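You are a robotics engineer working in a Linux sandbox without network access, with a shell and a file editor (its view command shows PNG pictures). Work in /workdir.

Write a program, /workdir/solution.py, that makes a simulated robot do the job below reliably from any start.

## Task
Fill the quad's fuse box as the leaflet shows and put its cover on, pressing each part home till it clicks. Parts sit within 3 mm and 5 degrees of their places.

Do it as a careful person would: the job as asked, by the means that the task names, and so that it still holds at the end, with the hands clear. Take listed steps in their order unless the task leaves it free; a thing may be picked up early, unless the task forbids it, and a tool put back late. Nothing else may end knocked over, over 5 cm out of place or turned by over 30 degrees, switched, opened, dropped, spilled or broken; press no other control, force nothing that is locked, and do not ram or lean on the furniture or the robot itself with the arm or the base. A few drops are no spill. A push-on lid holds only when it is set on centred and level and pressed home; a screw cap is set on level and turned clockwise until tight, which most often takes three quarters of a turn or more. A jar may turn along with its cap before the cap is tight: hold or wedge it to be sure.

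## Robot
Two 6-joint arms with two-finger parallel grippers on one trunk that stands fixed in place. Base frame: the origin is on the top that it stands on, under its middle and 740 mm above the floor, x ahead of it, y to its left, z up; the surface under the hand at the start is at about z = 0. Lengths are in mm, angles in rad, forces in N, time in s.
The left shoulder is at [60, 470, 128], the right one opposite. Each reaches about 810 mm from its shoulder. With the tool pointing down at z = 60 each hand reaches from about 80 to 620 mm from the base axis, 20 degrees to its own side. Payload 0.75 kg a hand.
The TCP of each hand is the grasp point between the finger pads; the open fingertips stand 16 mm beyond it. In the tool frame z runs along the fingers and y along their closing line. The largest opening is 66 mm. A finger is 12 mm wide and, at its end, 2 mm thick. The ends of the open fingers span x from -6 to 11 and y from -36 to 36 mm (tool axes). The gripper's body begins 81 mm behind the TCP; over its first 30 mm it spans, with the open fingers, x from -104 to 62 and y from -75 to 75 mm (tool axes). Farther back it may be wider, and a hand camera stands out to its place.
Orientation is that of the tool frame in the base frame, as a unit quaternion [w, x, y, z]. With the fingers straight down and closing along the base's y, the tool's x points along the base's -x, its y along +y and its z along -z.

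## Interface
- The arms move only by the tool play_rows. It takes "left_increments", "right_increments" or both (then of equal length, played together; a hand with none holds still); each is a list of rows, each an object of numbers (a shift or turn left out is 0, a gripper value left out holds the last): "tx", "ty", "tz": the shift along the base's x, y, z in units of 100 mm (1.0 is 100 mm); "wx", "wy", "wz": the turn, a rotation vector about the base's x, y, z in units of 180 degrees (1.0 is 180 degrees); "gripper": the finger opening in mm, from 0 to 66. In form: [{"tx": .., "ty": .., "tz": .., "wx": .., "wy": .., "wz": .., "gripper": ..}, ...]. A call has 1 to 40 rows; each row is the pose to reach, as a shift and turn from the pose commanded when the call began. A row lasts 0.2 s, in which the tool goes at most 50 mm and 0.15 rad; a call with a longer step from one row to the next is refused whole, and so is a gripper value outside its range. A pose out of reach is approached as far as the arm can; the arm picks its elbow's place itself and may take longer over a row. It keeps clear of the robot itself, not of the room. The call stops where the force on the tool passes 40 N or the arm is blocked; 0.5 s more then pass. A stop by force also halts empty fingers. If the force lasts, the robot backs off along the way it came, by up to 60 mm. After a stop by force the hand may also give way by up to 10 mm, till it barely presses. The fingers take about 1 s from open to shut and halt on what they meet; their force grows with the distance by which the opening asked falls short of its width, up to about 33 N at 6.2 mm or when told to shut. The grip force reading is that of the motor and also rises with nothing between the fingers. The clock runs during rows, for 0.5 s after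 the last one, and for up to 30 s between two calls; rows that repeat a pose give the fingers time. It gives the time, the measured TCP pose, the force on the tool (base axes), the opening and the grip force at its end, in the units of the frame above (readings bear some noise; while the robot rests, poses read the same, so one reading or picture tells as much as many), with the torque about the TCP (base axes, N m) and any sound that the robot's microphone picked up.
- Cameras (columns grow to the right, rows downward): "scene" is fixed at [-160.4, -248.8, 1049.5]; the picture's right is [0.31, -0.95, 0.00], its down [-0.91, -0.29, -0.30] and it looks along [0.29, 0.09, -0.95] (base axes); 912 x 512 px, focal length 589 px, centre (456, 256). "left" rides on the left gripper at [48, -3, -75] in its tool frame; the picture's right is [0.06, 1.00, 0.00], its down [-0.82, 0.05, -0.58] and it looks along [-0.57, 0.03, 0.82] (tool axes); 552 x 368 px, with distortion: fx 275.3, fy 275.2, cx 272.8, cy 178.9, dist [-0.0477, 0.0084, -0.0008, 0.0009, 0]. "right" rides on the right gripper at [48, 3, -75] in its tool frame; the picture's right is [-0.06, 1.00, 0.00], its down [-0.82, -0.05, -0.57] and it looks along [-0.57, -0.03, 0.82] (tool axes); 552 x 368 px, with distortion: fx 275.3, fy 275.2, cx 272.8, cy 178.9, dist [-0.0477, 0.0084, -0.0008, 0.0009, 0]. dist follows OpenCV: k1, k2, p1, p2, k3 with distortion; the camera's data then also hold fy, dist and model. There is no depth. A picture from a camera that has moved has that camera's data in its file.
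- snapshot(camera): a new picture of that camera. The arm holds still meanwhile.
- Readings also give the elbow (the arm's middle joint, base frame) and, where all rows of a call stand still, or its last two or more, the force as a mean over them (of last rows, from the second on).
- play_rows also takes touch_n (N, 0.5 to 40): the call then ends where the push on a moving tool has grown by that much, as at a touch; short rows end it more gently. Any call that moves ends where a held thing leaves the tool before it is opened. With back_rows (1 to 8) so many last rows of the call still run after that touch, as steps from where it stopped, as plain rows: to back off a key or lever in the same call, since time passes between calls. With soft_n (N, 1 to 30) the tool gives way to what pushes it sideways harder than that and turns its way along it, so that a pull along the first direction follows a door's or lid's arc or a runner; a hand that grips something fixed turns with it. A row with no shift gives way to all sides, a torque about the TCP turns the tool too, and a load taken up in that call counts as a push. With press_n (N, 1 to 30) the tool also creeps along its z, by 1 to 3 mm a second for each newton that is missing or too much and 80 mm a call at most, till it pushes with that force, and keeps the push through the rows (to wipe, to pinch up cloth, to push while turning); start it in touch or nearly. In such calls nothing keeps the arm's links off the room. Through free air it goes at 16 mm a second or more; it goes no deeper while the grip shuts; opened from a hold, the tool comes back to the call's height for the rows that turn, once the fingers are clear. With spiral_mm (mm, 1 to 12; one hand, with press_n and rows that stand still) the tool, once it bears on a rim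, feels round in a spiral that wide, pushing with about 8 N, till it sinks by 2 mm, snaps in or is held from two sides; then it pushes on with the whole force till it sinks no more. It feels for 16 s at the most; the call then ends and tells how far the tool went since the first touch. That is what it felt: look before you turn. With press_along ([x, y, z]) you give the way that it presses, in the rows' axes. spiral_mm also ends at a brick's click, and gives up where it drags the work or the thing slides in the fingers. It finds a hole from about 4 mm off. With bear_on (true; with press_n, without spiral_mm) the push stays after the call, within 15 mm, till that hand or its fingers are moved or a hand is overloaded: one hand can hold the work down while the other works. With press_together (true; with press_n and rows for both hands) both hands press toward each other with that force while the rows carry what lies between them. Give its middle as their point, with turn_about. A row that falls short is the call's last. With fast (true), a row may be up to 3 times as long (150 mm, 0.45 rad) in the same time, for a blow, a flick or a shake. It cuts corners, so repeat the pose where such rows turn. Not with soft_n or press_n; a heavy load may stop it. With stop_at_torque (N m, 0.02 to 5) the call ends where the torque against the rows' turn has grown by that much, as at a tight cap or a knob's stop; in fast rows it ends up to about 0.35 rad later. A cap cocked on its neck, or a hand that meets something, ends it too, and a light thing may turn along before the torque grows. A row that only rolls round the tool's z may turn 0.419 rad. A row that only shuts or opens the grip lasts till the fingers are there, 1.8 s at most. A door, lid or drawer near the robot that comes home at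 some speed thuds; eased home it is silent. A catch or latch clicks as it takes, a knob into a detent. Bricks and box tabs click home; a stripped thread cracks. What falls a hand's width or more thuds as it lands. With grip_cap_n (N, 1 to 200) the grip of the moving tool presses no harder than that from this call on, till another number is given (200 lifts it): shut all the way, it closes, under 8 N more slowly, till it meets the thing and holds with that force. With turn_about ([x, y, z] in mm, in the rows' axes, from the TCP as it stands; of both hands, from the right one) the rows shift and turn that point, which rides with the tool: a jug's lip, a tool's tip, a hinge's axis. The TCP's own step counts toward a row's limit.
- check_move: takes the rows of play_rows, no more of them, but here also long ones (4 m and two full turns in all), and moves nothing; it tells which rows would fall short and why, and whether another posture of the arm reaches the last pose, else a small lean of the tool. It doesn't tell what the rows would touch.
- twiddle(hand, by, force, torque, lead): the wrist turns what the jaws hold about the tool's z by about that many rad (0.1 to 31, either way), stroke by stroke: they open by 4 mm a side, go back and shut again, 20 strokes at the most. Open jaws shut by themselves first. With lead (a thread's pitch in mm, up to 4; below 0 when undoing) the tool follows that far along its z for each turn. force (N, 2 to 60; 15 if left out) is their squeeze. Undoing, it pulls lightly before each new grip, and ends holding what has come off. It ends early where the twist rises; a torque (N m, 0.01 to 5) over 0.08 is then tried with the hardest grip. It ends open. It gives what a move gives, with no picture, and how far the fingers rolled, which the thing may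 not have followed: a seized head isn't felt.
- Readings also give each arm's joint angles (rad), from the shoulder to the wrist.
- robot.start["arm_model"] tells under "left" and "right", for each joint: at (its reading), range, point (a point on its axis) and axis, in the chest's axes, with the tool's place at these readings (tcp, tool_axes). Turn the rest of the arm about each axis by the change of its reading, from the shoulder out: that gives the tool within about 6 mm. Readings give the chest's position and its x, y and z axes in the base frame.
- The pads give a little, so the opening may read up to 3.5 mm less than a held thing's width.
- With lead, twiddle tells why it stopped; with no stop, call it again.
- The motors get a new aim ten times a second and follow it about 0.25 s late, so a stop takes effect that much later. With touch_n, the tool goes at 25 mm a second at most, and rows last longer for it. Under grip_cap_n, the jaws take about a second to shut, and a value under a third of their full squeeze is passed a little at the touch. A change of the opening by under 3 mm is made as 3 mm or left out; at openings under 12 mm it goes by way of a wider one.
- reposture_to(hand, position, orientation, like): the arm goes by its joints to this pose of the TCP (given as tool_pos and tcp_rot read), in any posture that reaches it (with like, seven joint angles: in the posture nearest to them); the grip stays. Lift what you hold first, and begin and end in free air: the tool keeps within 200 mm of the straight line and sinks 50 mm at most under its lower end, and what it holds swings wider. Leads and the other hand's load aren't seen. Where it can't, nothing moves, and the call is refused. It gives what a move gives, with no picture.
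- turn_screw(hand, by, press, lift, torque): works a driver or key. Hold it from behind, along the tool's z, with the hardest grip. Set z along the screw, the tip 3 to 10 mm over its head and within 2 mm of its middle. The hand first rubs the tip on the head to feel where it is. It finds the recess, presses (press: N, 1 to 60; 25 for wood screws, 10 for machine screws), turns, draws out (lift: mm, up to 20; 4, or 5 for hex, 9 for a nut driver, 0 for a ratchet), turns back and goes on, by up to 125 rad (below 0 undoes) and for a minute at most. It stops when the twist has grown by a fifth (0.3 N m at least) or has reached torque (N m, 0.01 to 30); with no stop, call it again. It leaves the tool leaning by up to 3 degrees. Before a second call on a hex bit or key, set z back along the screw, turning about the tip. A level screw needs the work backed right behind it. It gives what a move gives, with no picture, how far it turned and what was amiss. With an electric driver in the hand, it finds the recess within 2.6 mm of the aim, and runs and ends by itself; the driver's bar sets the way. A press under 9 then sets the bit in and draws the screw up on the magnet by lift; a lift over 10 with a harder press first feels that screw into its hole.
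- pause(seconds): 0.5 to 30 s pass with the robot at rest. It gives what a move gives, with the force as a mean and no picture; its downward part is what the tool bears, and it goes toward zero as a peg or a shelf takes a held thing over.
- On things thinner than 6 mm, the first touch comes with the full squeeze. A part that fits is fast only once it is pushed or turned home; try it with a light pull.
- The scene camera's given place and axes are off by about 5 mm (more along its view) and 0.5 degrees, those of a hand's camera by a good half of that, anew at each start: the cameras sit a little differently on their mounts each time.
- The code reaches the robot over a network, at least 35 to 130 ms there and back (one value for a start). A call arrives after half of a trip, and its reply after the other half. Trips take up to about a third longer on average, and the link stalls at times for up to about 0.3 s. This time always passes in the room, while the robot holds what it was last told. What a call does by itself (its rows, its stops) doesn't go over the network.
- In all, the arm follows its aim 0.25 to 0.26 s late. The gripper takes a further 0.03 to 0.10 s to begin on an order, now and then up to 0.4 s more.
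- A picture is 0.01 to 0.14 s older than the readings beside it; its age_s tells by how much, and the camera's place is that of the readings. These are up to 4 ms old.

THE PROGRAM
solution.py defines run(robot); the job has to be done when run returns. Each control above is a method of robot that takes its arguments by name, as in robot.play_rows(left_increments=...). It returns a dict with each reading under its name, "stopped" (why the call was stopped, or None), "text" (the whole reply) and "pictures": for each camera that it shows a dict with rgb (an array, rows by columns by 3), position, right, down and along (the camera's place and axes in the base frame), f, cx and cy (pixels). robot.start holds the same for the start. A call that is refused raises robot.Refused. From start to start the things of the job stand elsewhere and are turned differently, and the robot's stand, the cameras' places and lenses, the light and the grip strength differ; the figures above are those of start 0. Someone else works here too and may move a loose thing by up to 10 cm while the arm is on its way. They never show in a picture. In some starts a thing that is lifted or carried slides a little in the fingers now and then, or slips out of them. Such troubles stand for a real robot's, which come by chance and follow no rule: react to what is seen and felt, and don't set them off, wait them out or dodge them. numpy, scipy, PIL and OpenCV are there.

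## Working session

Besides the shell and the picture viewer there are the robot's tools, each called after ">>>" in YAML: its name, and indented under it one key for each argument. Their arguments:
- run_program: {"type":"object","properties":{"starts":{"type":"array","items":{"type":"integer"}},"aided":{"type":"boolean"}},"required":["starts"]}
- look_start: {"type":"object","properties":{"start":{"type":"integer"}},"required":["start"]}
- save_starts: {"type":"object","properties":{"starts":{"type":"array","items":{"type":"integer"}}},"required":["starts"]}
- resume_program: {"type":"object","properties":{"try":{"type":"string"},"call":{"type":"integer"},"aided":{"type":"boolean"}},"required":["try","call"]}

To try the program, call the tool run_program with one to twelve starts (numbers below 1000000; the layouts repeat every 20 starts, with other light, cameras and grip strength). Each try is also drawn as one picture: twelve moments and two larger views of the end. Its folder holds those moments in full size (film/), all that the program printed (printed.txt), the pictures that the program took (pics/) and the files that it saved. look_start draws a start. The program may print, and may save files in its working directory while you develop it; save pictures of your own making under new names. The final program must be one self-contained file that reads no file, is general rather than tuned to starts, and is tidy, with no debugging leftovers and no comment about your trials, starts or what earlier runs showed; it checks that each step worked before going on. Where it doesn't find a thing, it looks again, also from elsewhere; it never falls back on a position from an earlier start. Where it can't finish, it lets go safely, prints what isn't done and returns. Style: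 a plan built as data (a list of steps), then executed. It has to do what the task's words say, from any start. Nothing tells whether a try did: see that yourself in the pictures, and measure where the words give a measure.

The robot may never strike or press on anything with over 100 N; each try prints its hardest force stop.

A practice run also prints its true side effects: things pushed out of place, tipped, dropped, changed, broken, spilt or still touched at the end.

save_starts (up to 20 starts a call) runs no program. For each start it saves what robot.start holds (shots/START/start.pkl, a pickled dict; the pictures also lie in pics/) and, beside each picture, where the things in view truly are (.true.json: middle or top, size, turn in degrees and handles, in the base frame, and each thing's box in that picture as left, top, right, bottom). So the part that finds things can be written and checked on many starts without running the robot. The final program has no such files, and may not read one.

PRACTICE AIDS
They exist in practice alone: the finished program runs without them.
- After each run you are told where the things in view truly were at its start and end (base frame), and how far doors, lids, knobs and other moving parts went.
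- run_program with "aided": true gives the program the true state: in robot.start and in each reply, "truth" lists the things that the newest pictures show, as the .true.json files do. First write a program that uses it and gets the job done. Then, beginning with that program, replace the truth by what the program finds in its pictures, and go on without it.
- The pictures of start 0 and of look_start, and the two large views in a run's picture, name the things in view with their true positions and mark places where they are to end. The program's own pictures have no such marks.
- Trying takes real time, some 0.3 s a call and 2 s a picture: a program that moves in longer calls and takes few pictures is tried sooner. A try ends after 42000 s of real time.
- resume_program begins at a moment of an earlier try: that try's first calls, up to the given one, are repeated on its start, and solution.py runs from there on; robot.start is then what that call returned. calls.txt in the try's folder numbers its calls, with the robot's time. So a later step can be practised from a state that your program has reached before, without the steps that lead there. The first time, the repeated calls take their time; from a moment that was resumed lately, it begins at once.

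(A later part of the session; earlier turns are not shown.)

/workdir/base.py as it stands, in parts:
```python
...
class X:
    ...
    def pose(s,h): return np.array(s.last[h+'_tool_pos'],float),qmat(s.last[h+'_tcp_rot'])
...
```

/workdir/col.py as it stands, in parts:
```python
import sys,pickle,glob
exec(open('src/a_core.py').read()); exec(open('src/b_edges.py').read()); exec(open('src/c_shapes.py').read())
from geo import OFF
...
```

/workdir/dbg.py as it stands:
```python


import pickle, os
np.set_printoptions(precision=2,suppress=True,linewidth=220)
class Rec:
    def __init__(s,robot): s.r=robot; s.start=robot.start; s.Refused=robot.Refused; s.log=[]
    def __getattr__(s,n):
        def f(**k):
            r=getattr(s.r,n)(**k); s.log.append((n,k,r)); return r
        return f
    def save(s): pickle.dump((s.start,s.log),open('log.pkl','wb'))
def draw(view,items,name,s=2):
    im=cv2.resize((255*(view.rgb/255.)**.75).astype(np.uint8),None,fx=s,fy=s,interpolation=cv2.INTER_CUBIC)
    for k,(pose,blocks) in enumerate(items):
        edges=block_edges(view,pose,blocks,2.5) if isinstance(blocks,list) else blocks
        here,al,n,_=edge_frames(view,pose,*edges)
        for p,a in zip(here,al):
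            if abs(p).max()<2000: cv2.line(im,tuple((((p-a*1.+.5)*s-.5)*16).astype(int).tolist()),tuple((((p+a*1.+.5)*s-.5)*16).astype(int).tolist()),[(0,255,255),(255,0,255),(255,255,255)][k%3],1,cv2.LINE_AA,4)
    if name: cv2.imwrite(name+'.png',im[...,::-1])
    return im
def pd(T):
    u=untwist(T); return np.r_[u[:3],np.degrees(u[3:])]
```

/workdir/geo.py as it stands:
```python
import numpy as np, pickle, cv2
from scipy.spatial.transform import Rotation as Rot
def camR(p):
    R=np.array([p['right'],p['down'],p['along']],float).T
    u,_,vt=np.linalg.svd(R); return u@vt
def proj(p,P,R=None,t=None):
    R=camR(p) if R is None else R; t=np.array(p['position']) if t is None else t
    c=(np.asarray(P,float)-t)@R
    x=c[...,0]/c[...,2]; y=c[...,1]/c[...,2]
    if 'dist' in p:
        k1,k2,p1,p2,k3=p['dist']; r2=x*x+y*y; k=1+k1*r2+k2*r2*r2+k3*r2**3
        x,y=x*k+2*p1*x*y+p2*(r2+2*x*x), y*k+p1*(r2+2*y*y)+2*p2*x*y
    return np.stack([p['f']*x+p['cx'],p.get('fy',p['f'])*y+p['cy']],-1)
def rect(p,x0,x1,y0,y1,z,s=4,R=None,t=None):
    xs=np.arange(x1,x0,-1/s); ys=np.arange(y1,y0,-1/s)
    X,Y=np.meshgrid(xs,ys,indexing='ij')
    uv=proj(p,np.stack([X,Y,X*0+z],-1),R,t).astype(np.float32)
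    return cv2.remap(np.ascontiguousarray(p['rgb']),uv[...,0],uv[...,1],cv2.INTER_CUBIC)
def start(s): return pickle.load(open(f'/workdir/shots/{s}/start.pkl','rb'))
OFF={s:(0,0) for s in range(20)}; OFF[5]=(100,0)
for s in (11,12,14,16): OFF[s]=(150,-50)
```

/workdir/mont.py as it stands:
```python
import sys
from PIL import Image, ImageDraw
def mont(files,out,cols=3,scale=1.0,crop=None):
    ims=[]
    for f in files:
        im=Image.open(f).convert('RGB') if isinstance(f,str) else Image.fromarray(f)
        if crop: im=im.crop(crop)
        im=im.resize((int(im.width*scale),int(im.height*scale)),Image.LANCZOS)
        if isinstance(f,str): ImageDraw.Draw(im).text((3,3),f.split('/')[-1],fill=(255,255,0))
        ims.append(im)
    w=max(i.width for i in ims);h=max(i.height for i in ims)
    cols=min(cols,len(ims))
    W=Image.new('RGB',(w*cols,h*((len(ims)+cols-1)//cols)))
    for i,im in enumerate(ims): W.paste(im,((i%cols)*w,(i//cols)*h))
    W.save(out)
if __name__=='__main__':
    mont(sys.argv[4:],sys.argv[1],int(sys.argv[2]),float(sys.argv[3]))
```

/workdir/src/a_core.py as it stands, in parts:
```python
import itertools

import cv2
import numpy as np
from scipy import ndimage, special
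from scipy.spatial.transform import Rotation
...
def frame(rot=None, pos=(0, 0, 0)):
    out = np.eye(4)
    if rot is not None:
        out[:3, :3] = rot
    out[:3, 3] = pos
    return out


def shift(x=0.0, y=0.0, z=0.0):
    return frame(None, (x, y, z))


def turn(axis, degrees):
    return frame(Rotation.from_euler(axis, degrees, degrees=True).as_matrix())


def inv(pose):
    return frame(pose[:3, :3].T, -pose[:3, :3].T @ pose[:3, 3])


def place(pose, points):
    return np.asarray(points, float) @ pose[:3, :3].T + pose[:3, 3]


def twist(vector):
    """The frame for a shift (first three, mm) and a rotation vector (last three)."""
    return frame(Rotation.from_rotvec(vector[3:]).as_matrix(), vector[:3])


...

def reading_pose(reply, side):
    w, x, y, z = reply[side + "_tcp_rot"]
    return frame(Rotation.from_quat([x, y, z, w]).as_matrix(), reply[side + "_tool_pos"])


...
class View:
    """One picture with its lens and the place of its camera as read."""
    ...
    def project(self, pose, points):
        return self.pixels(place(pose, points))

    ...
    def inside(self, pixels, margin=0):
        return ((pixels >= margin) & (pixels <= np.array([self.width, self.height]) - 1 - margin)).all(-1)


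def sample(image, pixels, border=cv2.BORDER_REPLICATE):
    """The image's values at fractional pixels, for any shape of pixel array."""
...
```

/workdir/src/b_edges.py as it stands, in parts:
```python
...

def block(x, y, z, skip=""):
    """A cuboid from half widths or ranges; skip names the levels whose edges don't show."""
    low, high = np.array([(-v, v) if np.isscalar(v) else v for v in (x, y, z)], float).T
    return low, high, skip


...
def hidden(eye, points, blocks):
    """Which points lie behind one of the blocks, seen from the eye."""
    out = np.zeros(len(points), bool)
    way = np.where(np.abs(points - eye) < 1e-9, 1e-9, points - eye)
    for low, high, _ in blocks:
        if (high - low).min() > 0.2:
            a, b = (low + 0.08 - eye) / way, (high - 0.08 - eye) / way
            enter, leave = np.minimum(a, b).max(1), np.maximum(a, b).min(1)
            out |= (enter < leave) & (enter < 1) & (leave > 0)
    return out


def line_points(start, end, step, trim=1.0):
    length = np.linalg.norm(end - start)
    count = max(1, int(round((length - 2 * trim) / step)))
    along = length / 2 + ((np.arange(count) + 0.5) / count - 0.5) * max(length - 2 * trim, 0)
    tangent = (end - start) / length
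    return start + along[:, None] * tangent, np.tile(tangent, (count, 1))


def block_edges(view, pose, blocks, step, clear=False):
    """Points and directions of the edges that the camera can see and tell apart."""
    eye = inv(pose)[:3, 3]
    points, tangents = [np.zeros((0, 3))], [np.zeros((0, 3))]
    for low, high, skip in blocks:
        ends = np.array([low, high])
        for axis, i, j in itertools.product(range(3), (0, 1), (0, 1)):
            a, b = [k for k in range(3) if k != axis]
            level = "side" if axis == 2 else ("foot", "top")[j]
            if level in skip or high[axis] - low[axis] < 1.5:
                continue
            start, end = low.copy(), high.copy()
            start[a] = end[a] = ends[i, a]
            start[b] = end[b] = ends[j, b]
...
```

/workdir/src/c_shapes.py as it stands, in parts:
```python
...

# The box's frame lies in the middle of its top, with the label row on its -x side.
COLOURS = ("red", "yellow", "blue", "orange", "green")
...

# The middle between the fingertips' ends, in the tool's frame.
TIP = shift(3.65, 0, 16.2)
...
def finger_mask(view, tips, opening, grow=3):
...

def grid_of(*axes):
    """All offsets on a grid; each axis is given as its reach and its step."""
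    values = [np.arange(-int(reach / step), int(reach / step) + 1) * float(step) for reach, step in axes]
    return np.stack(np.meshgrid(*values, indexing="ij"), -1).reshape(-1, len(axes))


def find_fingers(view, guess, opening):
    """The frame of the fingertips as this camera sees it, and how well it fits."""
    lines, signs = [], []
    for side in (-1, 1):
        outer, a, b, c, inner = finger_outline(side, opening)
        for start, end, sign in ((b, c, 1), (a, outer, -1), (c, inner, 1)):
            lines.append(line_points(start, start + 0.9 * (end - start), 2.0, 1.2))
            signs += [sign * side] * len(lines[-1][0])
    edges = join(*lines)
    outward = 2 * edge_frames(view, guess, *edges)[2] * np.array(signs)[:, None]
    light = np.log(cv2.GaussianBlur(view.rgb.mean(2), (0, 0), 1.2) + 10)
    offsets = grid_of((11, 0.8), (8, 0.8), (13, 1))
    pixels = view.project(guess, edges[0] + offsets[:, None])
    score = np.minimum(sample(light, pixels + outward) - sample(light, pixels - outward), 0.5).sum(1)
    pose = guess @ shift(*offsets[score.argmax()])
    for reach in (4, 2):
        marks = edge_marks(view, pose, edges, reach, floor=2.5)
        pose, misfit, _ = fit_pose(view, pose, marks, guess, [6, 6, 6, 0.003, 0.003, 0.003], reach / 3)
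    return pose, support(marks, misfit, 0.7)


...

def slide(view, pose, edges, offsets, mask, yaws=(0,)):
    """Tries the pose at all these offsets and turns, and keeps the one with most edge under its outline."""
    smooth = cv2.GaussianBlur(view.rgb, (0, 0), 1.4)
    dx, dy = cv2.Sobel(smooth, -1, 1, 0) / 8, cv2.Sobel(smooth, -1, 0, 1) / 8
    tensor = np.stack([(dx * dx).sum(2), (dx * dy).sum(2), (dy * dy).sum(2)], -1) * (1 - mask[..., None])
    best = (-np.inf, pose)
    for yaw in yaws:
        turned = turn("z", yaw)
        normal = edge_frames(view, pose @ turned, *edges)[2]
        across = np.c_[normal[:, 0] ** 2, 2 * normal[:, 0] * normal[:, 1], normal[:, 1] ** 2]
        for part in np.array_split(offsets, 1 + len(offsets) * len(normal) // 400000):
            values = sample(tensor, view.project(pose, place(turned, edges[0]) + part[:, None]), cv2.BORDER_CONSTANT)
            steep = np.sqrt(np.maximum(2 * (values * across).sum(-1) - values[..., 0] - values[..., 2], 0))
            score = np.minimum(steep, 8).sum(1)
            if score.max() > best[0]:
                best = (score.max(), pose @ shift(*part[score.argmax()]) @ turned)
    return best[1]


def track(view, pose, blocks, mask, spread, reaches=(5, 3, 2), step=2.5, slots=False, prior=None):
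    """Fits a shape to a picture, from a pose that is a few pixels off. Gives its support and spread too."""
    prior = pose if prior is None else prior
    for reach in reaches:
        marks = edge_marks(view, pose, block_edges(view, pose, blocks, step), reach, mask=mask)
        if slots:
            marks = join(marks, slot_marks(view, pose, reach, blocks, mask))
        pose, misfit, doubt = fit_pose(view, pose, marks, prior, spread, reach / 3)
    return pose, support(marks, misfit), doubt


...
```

View /workdir/v/a.png

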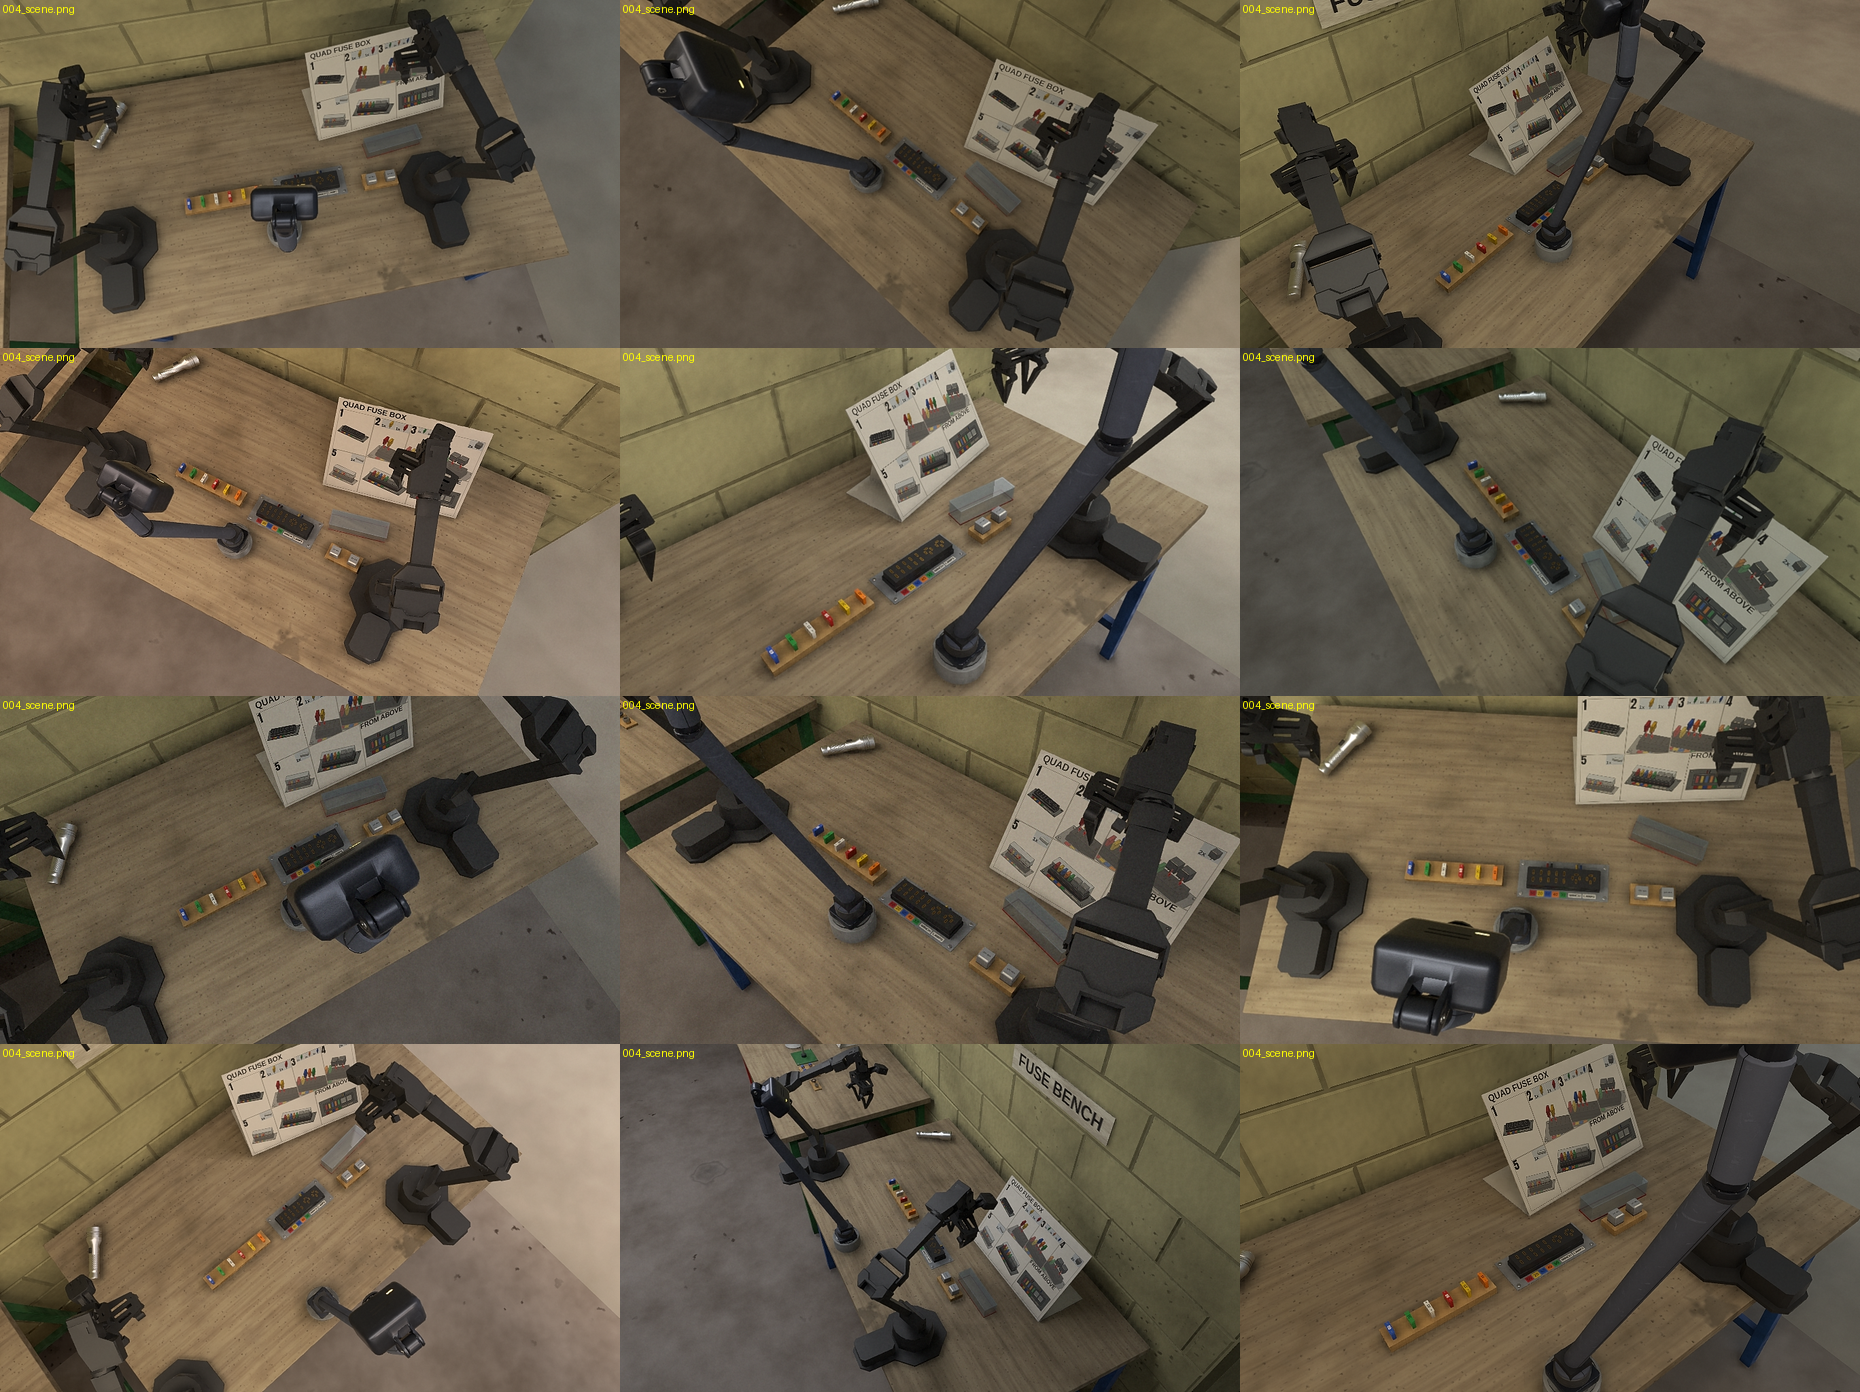

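```bash
cd /workdir && python3 - <<'EOF'
import re
s=open('src/a_core.py').read()
s=s.replace("import itertools\n","import itertools\nfrom collections import namedtuple\n").replace("from scipy import ndimage, special","from scipy import special")
open('src/a_core.py','w').write(s)
s=open('src/b_edges.py').read()
a=s.index("def block("); b=s.index("def line_points")
s=s[:a]+'''Block = namedtuple("Block", "low high colour skip")
PAINT = "top side foot"


def block(x, y, z, colour, skip=""):
    """A cuboid from half widths or ranges; skip names the levels whose edges don't show."""
    low, high = np.array([(-v, v) if np.isscalar(v) else v for v in (x, y, z)], float).T
    return Block(low, high, colour, skip)


def moved(blocks, x=0.0, y=0.0, z=0.0):
    return [b._replace(low=b.low + (x, y, z), high=b.high + (x, y, z)) for b in blocks]


def cast(eye, rays, blocks, inset=0.0):
    """How far along each ray the first block lies, which it is, and along which axis its face looks."""
    rays = np.where(np.abs(rays) < 1e-9, 1e-9, rays)
    a = (np.array([b.low for b in blocks]) + inset - eye)[:, None] / rays
    b = (np.array([b.high for b in blocks]) - inset - eye)[:, None] / rays
    near, leave = np.minimum(a, b), np.maximum(a, b).min(2)
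    enter = np.where((near.max(2) < leave) & (leave > 0), near.max(2), np.inf)
    which, index = enter.argmin(0), np.arange(len(rays))
    return enter[which, index], which, near[which, index].argmax(1)


def hidden(eye, points, blocks):
    """Which points lie behind one of the solid blocks, seen from the eye."""
    return cast(eye, points - eye, [b for b in blocks if (b.high - b.low).min() > 0.3], 0.08)[0] < 1


'''+s[b:]
s=s.replace("for low, high, skip in blocks:\n        ends","for low, high, _, skip in blocks:\n        ends")
s+='''

# ---------------------------------------------------------------- colours of known shapes

def tones(rgb):
    """Brightness and two colour contrasts, on a scale where light and colour cast only add a constant."""
    axes = np.array([(0.2, 0.2, 0.2), (1, -1, 0), (0.5, 0.5, -1)], np.float32)
    return np.log(np.asarray(rgb, np.float32) + 12) @ axes.T


def blurred(values, weight, sigma):
    """Blurs the values where they have weight; the blurred weight is the last channel."""
    both = cv2.GaussianBlur(np.dstack([values * weight[..., None], weight]).astype(np.float32), (0, 0), sigma)
    both[..., :-1] /= both[..., -1:] + 1e-4
    return both


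def skin(eye, blocks, blur):
    """Points all over a shape as seen from the eye, and the blurred tones that they should show."""
    low, high = np.min([b.low for b in blocks], 0), np.max([b.high for b in blocks], 0)
    corners = np.array(list(itertools.product(*zip(low, high))))
    corners[:, 2] = np.minimum(corners[:, 2], eye[2] - 30)
    spread = (eye + (corners - eye) * (eye[2] / (eye[2] - corners[:, 2:])))[:, :2]
    step = max(blur / 3, 0.8)
    xs, ys = (np.arange(max(a, c - 40), min(b, d + 40), step)
              for a, b, c, d in zip(spread.min(0), spread.max(0), low, high))
    grid = np.stack(np.meshgrid(xs, ys, [0.0], indexing="ij"), -1)[:, :, 0]
    rays = grid.reshape(-1, 3) - eye
    depth, which, axis = cast(eye, rays, blocks)
    colours = np.array([b.colour or (np.nan,) * 3 for b in blocks], float)[which]
    known = np.isfinite(depth) & np.isfinite(colours[:, 0])
    shown = np.nan_to_num(tones(colours * np.where(axis == 2, 1, 0.65)[:, None]))
    wanted = blurred(shown.reshape(grid.shape), known.reshape(grid.shape[:2]) * 1.0, blur / step).reshape(-1, 4)
    keep = known & (wanted[:, 3] > 0.7)
    return eye + depth[keep, None] * rays[keep], wanted[keep, :3]


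def likeness(view, image, poses, points, wanted):
    """For each pose, from -1 to 1, how like the wanted tones the picture is. Hidden points count against it."""
    scores = []
    lens = np.array([(view.focal[0], 0, view.centre[0]), (0, view.focal[1], view.centre[1]), (0, 0, 1)])
    points = np.c_[points, np.ones(len(points))].astype(np.float32).T
    for part in np.array_split((lens @ poses[:, :3]).astype(np.float32), 1 + len(poses) // 2000):
        rays = part @ points
        depth = np.maximum(rays[:, 2], 1e-3)
        values = cv2.remap(image, rays[:, 0] / depth, rays[:, 1] / depth, cv2.INTER_LINEAR)
        weight = values[..., 3]
        total = weight.sum(1) + 1e-3
        seen = values[..., :3] * weight[..., None]
        a, b = np.einsum("nmc->nc", seen), weight @ wanted
        both = np.einsum("nmc,mc->n", seen, wanted) - (a * b).sum(1) / total
        power = (np.einsum("nmc,nmc->n", seen, values[..., :3]) + weight @ (wanted ** 2).sum(1)
                 - (a * a + b * b).sum(1) / total)
        scores.append(2 * both / (power + (len(wanted) - total) * wanted.var(0).sum() * 0.5))
    return np.concatenate(scores)


def plain(view, mask, sigma):
    """The picture's tones without the lens's distortion, blurred."""
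    grid = np.stack(np.meshgrid(np.arange(view.width), np.arange(view.height)), -1)
    pixels = view.pixels(np.dstack([(grid - view.centre) / view.focal, np.ones(grid.shape[:2])]))
    free = sample(1 - mask, pixels, cv2.BORDER_CONSTANT)
    out = blurred(sample(tones(view.rgb), pixels), free, sigma)
    out[..., 3] = free
    return out


def twists(vectors):
    poses = np.tile(np.eye(4), (len(vectors), 1, 1))
    poses[:, :3, :3], poses[:, :3, 3] = Rotation.from_rotvec(vectors[:, 3:]).as_matrix(), vectors[:, :3]
    return poses


def match(view, pose, blocks, mask, spread, blurs=(6, 3, 1.5)):
    """Finds the pose, within about that spread, at which a shape's colours fit the picture best."""
    dice, spread = np.random.default_rng(0), np.asarray(spread, float)
    mean, scatter, score = np.zeros(6), np.eye(6), -1.0
    for blur in blurs:
        best = pose @ twist(mean * spread)
        points, wanted = skin(inv(best)[:3, 3], blocks, blur)
        pixels = view.project(best, points)
        keep = np.flatnonzero(view.inside(pixels) & (sample(mask, pixels) < 0.5))
        if len(keep) < 60:
            return best, -1.0
        keep = dice.permutation(keep)[:900]
        image = plain(view, mask, blur * view.focal[0] / np.median(place(best, points[keep])[:, 2]))
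        for _ in range(5):
            tries = np.r_[[mean], dice.multivariate_normal(mean, scatter, 400)]
            scores = likeness(view, image, pose @ twists(tries * spread), points[keep], wanted[keep])
            elite = tries[np.argsort(0.002 * (tries ** 2).sum(1) - scores)[:40]]
            scatter = 0.25 * scatter + 0.75 * (elite - mean).T @ (elite - mean) / len(elite)
            mean, score = elite.mean(0), scores.max()
        scatter = scatter + 0.01 * np.eye(6)
    return pose @ twist(mean * spread), float(score)


def sweep(view, blocks, height, mask, turns, count=4):
    """The likeliest few places for a shape that stands anywhere on the bench, in the camera's frame."""
    spots = grid_of((330, 11), (600, 11), (0, 1)) + (330, 0, height)
    seen = place(inv(view.pose), spots)
    spots = spots[view.inside(view.pixels(seen)) & (seen[:, 2] > 50) & (np.abs(seen[:, :2]).max(1) < 1.2 * seen[:, 2])]
    if len(spots) == 0:
        return []
    points, wanted = skin(np.array([0, 0, 5000.0]), blocks, 6)
    keep = np.random.default_rng(0).permutation(len(points))[:160]
    image = plain(view, mask, 5 * view.focal[0] / np.median(place(inv(view.pose), spots)[:, 2]))
    vectors = np.array([(*spot, 0, 0, yaw) for spot in spots for yaw in np.radians(turns)])
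    poses = inv(view.pose) @ twists(vectors)
    scores, found = likeness(view, image, poses, points[keep], wanted[keep]), []
    for _ in range(count):
        best = scores.argmax()
        found.append(poses[best])
        same = np.linalg.norm(vectors[:, :2] - vectors[best, :2], axis=1) < 40
        scores[same & (np.cos(vectors[:, 5] - vectors[best, 5]) > 0)] = -1
    return found
'''
open('src/b_edges.py','w').write(s)
s=open('src/c_shapes.py').read()
a=s.index("# The box's frame"); b=s.index("# The middle between the fingertips")
s=s[:a]+'''WOOD, TAN, STEEL, BLACK = (145, 122, 92), (175, 130, 70), (120, 120, 118), (62, 62, 64)
BRASS, PAPER, GLASS = (170, 130, 60), (185, 185, 175), (122, 125, 125)
COLOURS = {"red": (170, 40, 42), "yellow": (195, 165, 40), "blue": (55, 85, 170),
           "orange": (205, 110, 40), "green": (55, 140, 62), "white": (205, 200, 185)}


def bench(x, y, z):
    return [block(x, y, (z - 0.1, z), WOOD, PAINT)]


# The box's frame lies in the middle of its top, with the label row on its -x side.
FUSE_WAYS = {"red": 71.0, "yellow": 53.0, "blue": 35.0, "orange": 17.0, "green": -1.0}
RELAY_WAYS = (-29.0, -63.0)
LEDGE, PLATE, BOX_HEIGHT, RACK_HEIGHT, COVER_HEIGHT = 18.0, 30.0, 33.0, 19.0, 46.5
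RELAY_PINS = ((-7.95, 0, 4.6, 2.05), (0, 8.4, 4.6, 2.05), (0, -8.4, 4.6, 2.05), (8.55, 0, 2.05, 4.6))
SLOTS = np.array([(x, y, 5.4, 2.05) for y in FUSE_WAYS.values() for x in (-8.5, 8.5)]
                 + [(x, y + dy, a, b) for y in RELAY_WAYS for x, dy, a, b in RELAY_PINS])
BOX = ([block(22, 84, (-LEDGE, 0), BLACK, "foot"), block(24.8, 86.5, (-PLATE, -LEDGE), BLACK, "top side"),
        block((-47, 45.4), 107.4, (-BOX_HEIGHT, -PLATE), STEEL, PAINT)] + bench(62, 115, -BOX_HEIGHT)
       + [block((-41.7, -28), (y - 8, y + 8), (-PLATE, 0.1 - PLATE), COLOURS[name], "foot")
          for name, y in FUSE_WAYS.items()]
       + [block((-39.8, -29.9), (y - 15.5, y + 15.5), (-PLATE, 0.1 - PLATE), PAPER, "foot") for y in RELAY_WAYS]
       + [block((x - a + rim, x + a - rim), (y - b + rim, y + b - rim), (0, 0.01 + rim / 100), colour, PAINT)
          for x, y, a, b in SLOTS for rim, colour in ((0, BRASS), (1.05, (25, 20, 15)))])


# A part's frame lies in the middle of its body's underside, so that it meets the way's when home.
def fuse(colour):
    return [block(14.55, 4.4, (18.9, 21.4), colour, "foot side"), block(14.4, 3.35, (0, 18.9), colour, "top")]


BLADES = [block((x - 4, x + 4), 0.4, (-12.7, 0), STEEL, "top") for x in (-8.5, 8.5)]
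RELAY = [block(13.65, 13.65, (2.5, 24.8), (150, 148, 142)), block(14, 14, (0, 2.5), BLACK, PAINT),
         block((-13.6, -9), 13.6, (24.8, 24.9), (215, 212, 200), PAINT)]
FUSE_RACK = [block(24, 116, (-RACK_HEIGHT, 0), TAN, "foot side")] + bench(48, 128, -RACK_HEIGHT)
RELAY_RACK = [block(24, 51, (-RACK_HEIGHT, 0), TAN, "foot side")] + bench(42, 66, -RACK_HEIGHT)
FUSE_PLACES, RELAY_PLACES = (-100, -60, -20, 20, 60, 100), (-29, 29)
COVER = [block(25, 87, (0, COVER_HEIGHT), GLASS)] + bench(45, 107, 0)

'''+s[b:]
a=s.index("def slide("); b=s.index("def track(")
s=s[:a]+s[b:]
s=s.replace("for low, high, _ in blocks:\n        pixels","for low, high, *_ in blocks:\n        pixels")
a=s.index("def grid_of"); b=s.index("def find_fingers")
g=s[a:b]; s=s[:a]+s[b:]
open('src/c_shapes.py','w').write(s)
s=open('src/a_core.py').read()
s=s.replace("def reading_pose",g+"def reading_pose")
open('src/a_core.py','w').write(s)
EOF
cat > data.py <<'EOF'
import pickle,glob,time,sys
for f in sorted(glob.glob('/workdir/src/[a-d]_*.py')): exec(compile(open(f).read(),f,'exec'))
exec(open('/workdir/dbg.py').read())
from geo import OFF
from mont import mont
def load(run):
    """views of a run's log, in order"""
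    start,log=pickle.load(open(f'/workdir/runs/{run}/log.pkl','rb'))
    tips={}
    for side in ('left','right'):
        v=View(start['pictures'][side]); tool=inv(v.pose)@reading_pose(start,side)
        P,s=find_fingers(v,tool@TIP,start[side+'_opening']); tips[side]=inv(tool)@P
    last=start; out=[]
    for i,(n,k,r) in enumerate(log):
        if n=='snapshot':
            side=k['camera']; v=View(r['pictures'][side]); v.side=side; v.truth=r.get('truth'); v.call=i
            if side=='scene': v.mask=np.zeros((v.height,v.width),np.float32)
            else:
                v.tool=inv(v.pose)@reading_pose(last,side); v.opening=last[side+'_opening']; v.tips=tips[side]; v.mask=finger_mask(v,v.tool@tips[side],v.opening); v.reply=last
            out.append(v)
        elif 'left_tool_pos' in r: last=r
    return out
EOF
cat > t1.py <<'EOF'
from data import *
order=['orange','yellow','red','white','green','blue']
FR=FUSE_RACK+sum([moved(fuse(COLOURS[c]),y=p) for c,p in zip(order,FUSE_PLACES)],[])
RR=RELAY_RACK+sum([moved(RELAY,y=p) for p in RELAY_PLACES],[])
ims=[]; cols={}
for s in map(int,sys.argv[1:]):
    V=load(f'006_start{s}'); o=np.r_[OFF[s],0]
    cov=[t for v in V for t in v.truth if t['name']=='clear fuse cover'][0]
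    C=shift(*cov['centre'][:2],0)@turn('z',cov['yaw']+90)
    box=shift(*(o+[128,-100,33]))
    for i,name,shape,W in ((4,'rack',FR,shift(*(o+[128,160,19]))),(3,'box',BOX,box),(6,'box',BOX,box),(11,'box',BOX,box),(13,'relay',RR,shift(*(o+[103,-310,19]))),(15,'cover',COVER,C)):
        v=V[i]; t=time.time()
        P,sc=match(v,inv(v.pose)@W,shape,v.mask,[10,10,10,.05,.05,.05]); t=time.time()-t
        Q,su,sd=track(v,P,shape,v.mask,[5,5,5,.05,.05,.05],slots=name=='box')
        print(s,i,name,round(sc,2),round(su,2),pd(inv(W)@v.pose@Q),pd(inv(Q)@P),round(t,1))
        ims.append(draw(v,[(P,shape),(Q,shape)],None)[:560,250:850])
        if su>.8 or name=='cover':
            if name=='cover': Q=P
            g=np.stack(np.meshgrid(np.arange(0,552,2),np.arange(0,368,2)),-1).reshape(-1,2); g=g[v.mask[g[:,1],g[:,0]]<.5]
            d,w,ax=cast(inv(Q)[:3,3],v.rays(g)@Q[:3,:3],shape); ok=np.isfinite(d); rgb=v.rgb[g[:,1],g[:,0]]
            names=np.array([str(b.colour) for b in shape])[w]; wood=np.median(rgb[ok&(names==str(WOOD))],0)
            for n in set(names[ok]):
                for top in (0,1):
                    k=ok&(names==n)&((ax==2)==top)
                    if k.sum()>30: cols.setdefault((n,top),[]).append(np.median(rgb[k],0)/wood*WOOD)
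for k in sorted(cols): print(k,np.median(cols[k],0).round(),np.std(cols[k],0).round(),len(cols[k]))
mont(ims,'v/a.png',6,.52)
EOF
python3 t1.py 2 4 7 14 16
```

```text
2 4 rack 0.83 1.0 [ 2.71 -0.2  -7.04  1.51 -0.51  1.32] [  1.46  -5.68 -11.73  -2.53  -0.46  -0.95] 0.4
2 3 box 0.83 0.77 [  9.74   0.47 -13.72   1.44   0.25   1.44] [ 0.27  4.69  3.92  0.8  -0.52  0.23] 0.8
2 6 box 0.84 0.98 [ 3.87 -1.11 -9.29  1.69 -0.41  1.56] [-0.47 -1.78 -1.27 -0.11 -1.44 -0.42] 0.7
2 11 box 0.77 0.91 [-1.25 -3.46 -5.47 -0.58  3.03 -5.42] [ 0.17 -1.46  3.21 -0.66 -1.94  0.57] 0.7
2 13 relay 0.87 0.85 [-9.9  -1.87 -5.09 -0.44  3.31 -5.33] [ 0.86  0.19  0.36  0.45 -2.18  0.61] 0.3
2 15 cover 0.9 1.0 [-8.46  4.45 -7.13  1.75  2.52 -5.08] [ 0.82 -3.24  3.72 -2.97 -0.8   0.48] 0.3
4 4 rack 0.83 1.0 [-2.35  6.61  2.6   0.74  1.9  -1.65] [  1.05  -5.8  -10.66  -1.25  -2.94   0.18] 0.4
4 3 box 0.8 0.85 [-11.7    8.21  -0.07   0.58   3.17  -2.38] [-0.13  3.08  2.56  0.45 -2.43  0.88] 0.8
4 6 box 0.82 0.81 [-1.64  6.98  4.42  1.01  2.34 -2.05] [-0.5   0.57  0.92  0.67 -1.65  0.98] 0.7
4 11 box 0.83 0.94 [-8.29  3.45  3.12  2.06  0.39  1.39] [ 0.23 -0.25  0.97 -0.56 -1.24  0.  ] 0.7
4 13 relay 0.87 0.95 [-6.71  3.77  1.67  1.34  0.05  1.45] [-0.18  0.62 -1.09  0.53  0.62  0.15] 0.3
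4 15 cover 0.93 0.98 [-0.63  4.43 -0.8   1.44 -0.81  1.11] [-0.25 -0.34  1.97 -2.75  0.65 -0.2 ] 0.3
7 4 rack 0.85 1.0 [ 6.9   0.95  0.26  1.31 -2.77 -2.17] [-0.88 -4.01 -6.82 -0.81  1.52  0.69] 0.4
7 3 box 0.84 0.84 [ 8.4   2.39 -4.63  1.29 -2.29 -1.3 ] [-0.16  3.39  3.3   0.48 -1.68  0.1 ] 0.9
7 6 box 0.86 0.99 [ 2.59 -0.64  0.29  1.2  -2.96 -1.36] [ 0.53  0.72  1.44  1.1  -0.29  0.11] 0.8
7 11 box 0.82 0.95 [-1.09 -7.24  1.38 -0.43  3.62 -5.32] [ 0.18 -0.4   0.94  0.03 -1.81  0.15] 0.7
7 13 relay 0.86 0.85 [-10.03  -5.94   0.13  -0.6    3.98  -5.25] [ 0.87  2.02 -4.24  0.69 -1.92  0.98] 0.3
7 15 cover 0.85 0.98 [-10.39  -1.45  -1.63   1.08   3.42  -4.9 ] [ 1.23 -3.7   3.12 -1.67 -1.59  0.27] 0.3
14 4 rack 0.84 1.0 [ 2.26  5.54  0.07  1.1  -2.85 -3.77] [-1.58 -5.15 -7.22 -1.77  2.43  1.17] 0.4
14 3 box 0.87 0.92 [-6.5   7.15 -3.83  1.36 -2.84 -3.45] [ 0.75  1.93  2.   -0.25 -0.46  0.67] 0.9
14 6 box 0.86 0.96 [-1.41  3.37 -0.01  0.85 -2.84 -3.23] [ 0.25  1.    1.17  0.98 -0.29  0.79] 0.8
14 11 box 0.78 0.82 [-0.22 -4.98 -0.68 -2.11 -1.21  2.57] [-0.01  0.14  1.14 -0.02 -1.82  0.19] 0.7
14 13 relay 0.81 0.85 [ 0.61 -6.57  1.98 -2.53 -0.45  2.56] [ 0.43  4.43 -6.19  2.38 -0.28 -0.16] 0.3
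14 15 cover 0.79 0.88 [ 0.59 -8.72  0.24 -3.52 -3.84  2.43] [-0.22 -2.2   2.68 -1.13  0.47 -0.58] 0.3
16 4 rack 0.86 1.0 [ 1.23 -1.35 -4.45  0.34 -1.75  0.32] [-0.06 -3.9  -6.77 -1.4   0.88 -0.19] 0.4
16 3 box 0.84 0.85 [ 4.5  -4.12 -5.55 -0.19 -1.16  0.4 ] [ 0.51  3.39  2.41  1.03 -1.73  0.3 ] 0.8
16 6 box 0.86 0.92 [-0.88 -5.19 -4.36 -0.03 -1.21  0.42] [ 0.22 -0.07  0.53  0.79 -1.36  0.51] 0.8
16 11 box 0.81 0.86 [ 1.44  6.86 -2.33  0.65 -0.04 -0.53] [ 0.07 -1.55  2.84 -0.57 -2.1  -0.07] 0.8
16 13 relay 0.85 0.86 [ 2.11  6.39 -2.64  0.34 -0.49 -0.61] [-0.    1.13 -1.51  0.43  0.44 -0.02] 0.3
16 15 cover 0.75 0.99 [ 5.79  6.57 -4.47  0.84 -3.41 -0.1 ] [ 2.53 -0.24 -0.56 -0.68 -2.54  0.71] 0.3
(np.str_('(120, 120, 118)'), 0) [98. 91. 81.] [5. 5. 4.] 4
(np.str_('(120, 120, 118)'), 1) [120. 115. 106.] [5. 5. 5.] 14
(np.str_('(122, 125, 125)'), 1) [127. 123. 115.] [10.  9.  8.] 5
(np.str_('(145, 122, 92)'), 1) [145. 122.  92.] [0. 0. 0.] 29
(np.str_('(150, 148, 142)'), 0) [88. 80. 72.] [15. 16. 19.] 5
(np.str_('(150, 148, 142)'), 1) [151. 149. 150.] [ 9. 10. 13.] 5
(np.str_('(170, 130, 60)'), 1) [139. 115.  68.] [26. 21. 14.] 14
(np.str_('(170, 40, 42)'), 0) [130.  41.  23.] [ 2. 10.  6.] 5
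(np.str_('(170, 40, 42)'), 1) [184.  60.  57.] [16. 12. 11.] 14
(np.str_('(175, 130, 70)'), 1) [165. 124.  74.] [11.  7.  4.] 10
(np.str_('(185, 185, 175)'), 1) [232. 221. 203.] [24. 22. 20.] 14
(np.str_('(195, 165, 40)'), 0) [146. 104.   4.] [7. 4. 2.] 5
(np.str_('(195, 165, 40)'), 1) [238. 194.  60.] [19. 15. 12.] 16
(np.str_('(205, 110, 40)'), 0) [149.  66.   7.] [11.  4.  1.] 5
(np.str_('(205, 110, 40)'), 1) [255. 138.  67.] [18.  7. 10.] 15
(np.str_('(215, 212, 200)'), 1) [239. 231. 218.] [15. 16. 19.] 5
(np.str_('(25, 20, 15)'), 1) [71. 49.  4.] [26. 27. 24.] 13
(np.str_('(55, 140, 62)'), 1) [ 78. 157.  85.] [ 7. 10.  3.] 10
(np.str_('(55, 85, 170)'), 1) [ 77. 105. 173.] [ 6.  3. 12.] 9
(np.str_('(62, 62, 64)'), 0) [34. 31. 27.] [ 9. 10. 10.] 7
(np.str_('(62, 62, 64)'), 1) [66. 63. 61.] [8. 8. 8.] 14
```

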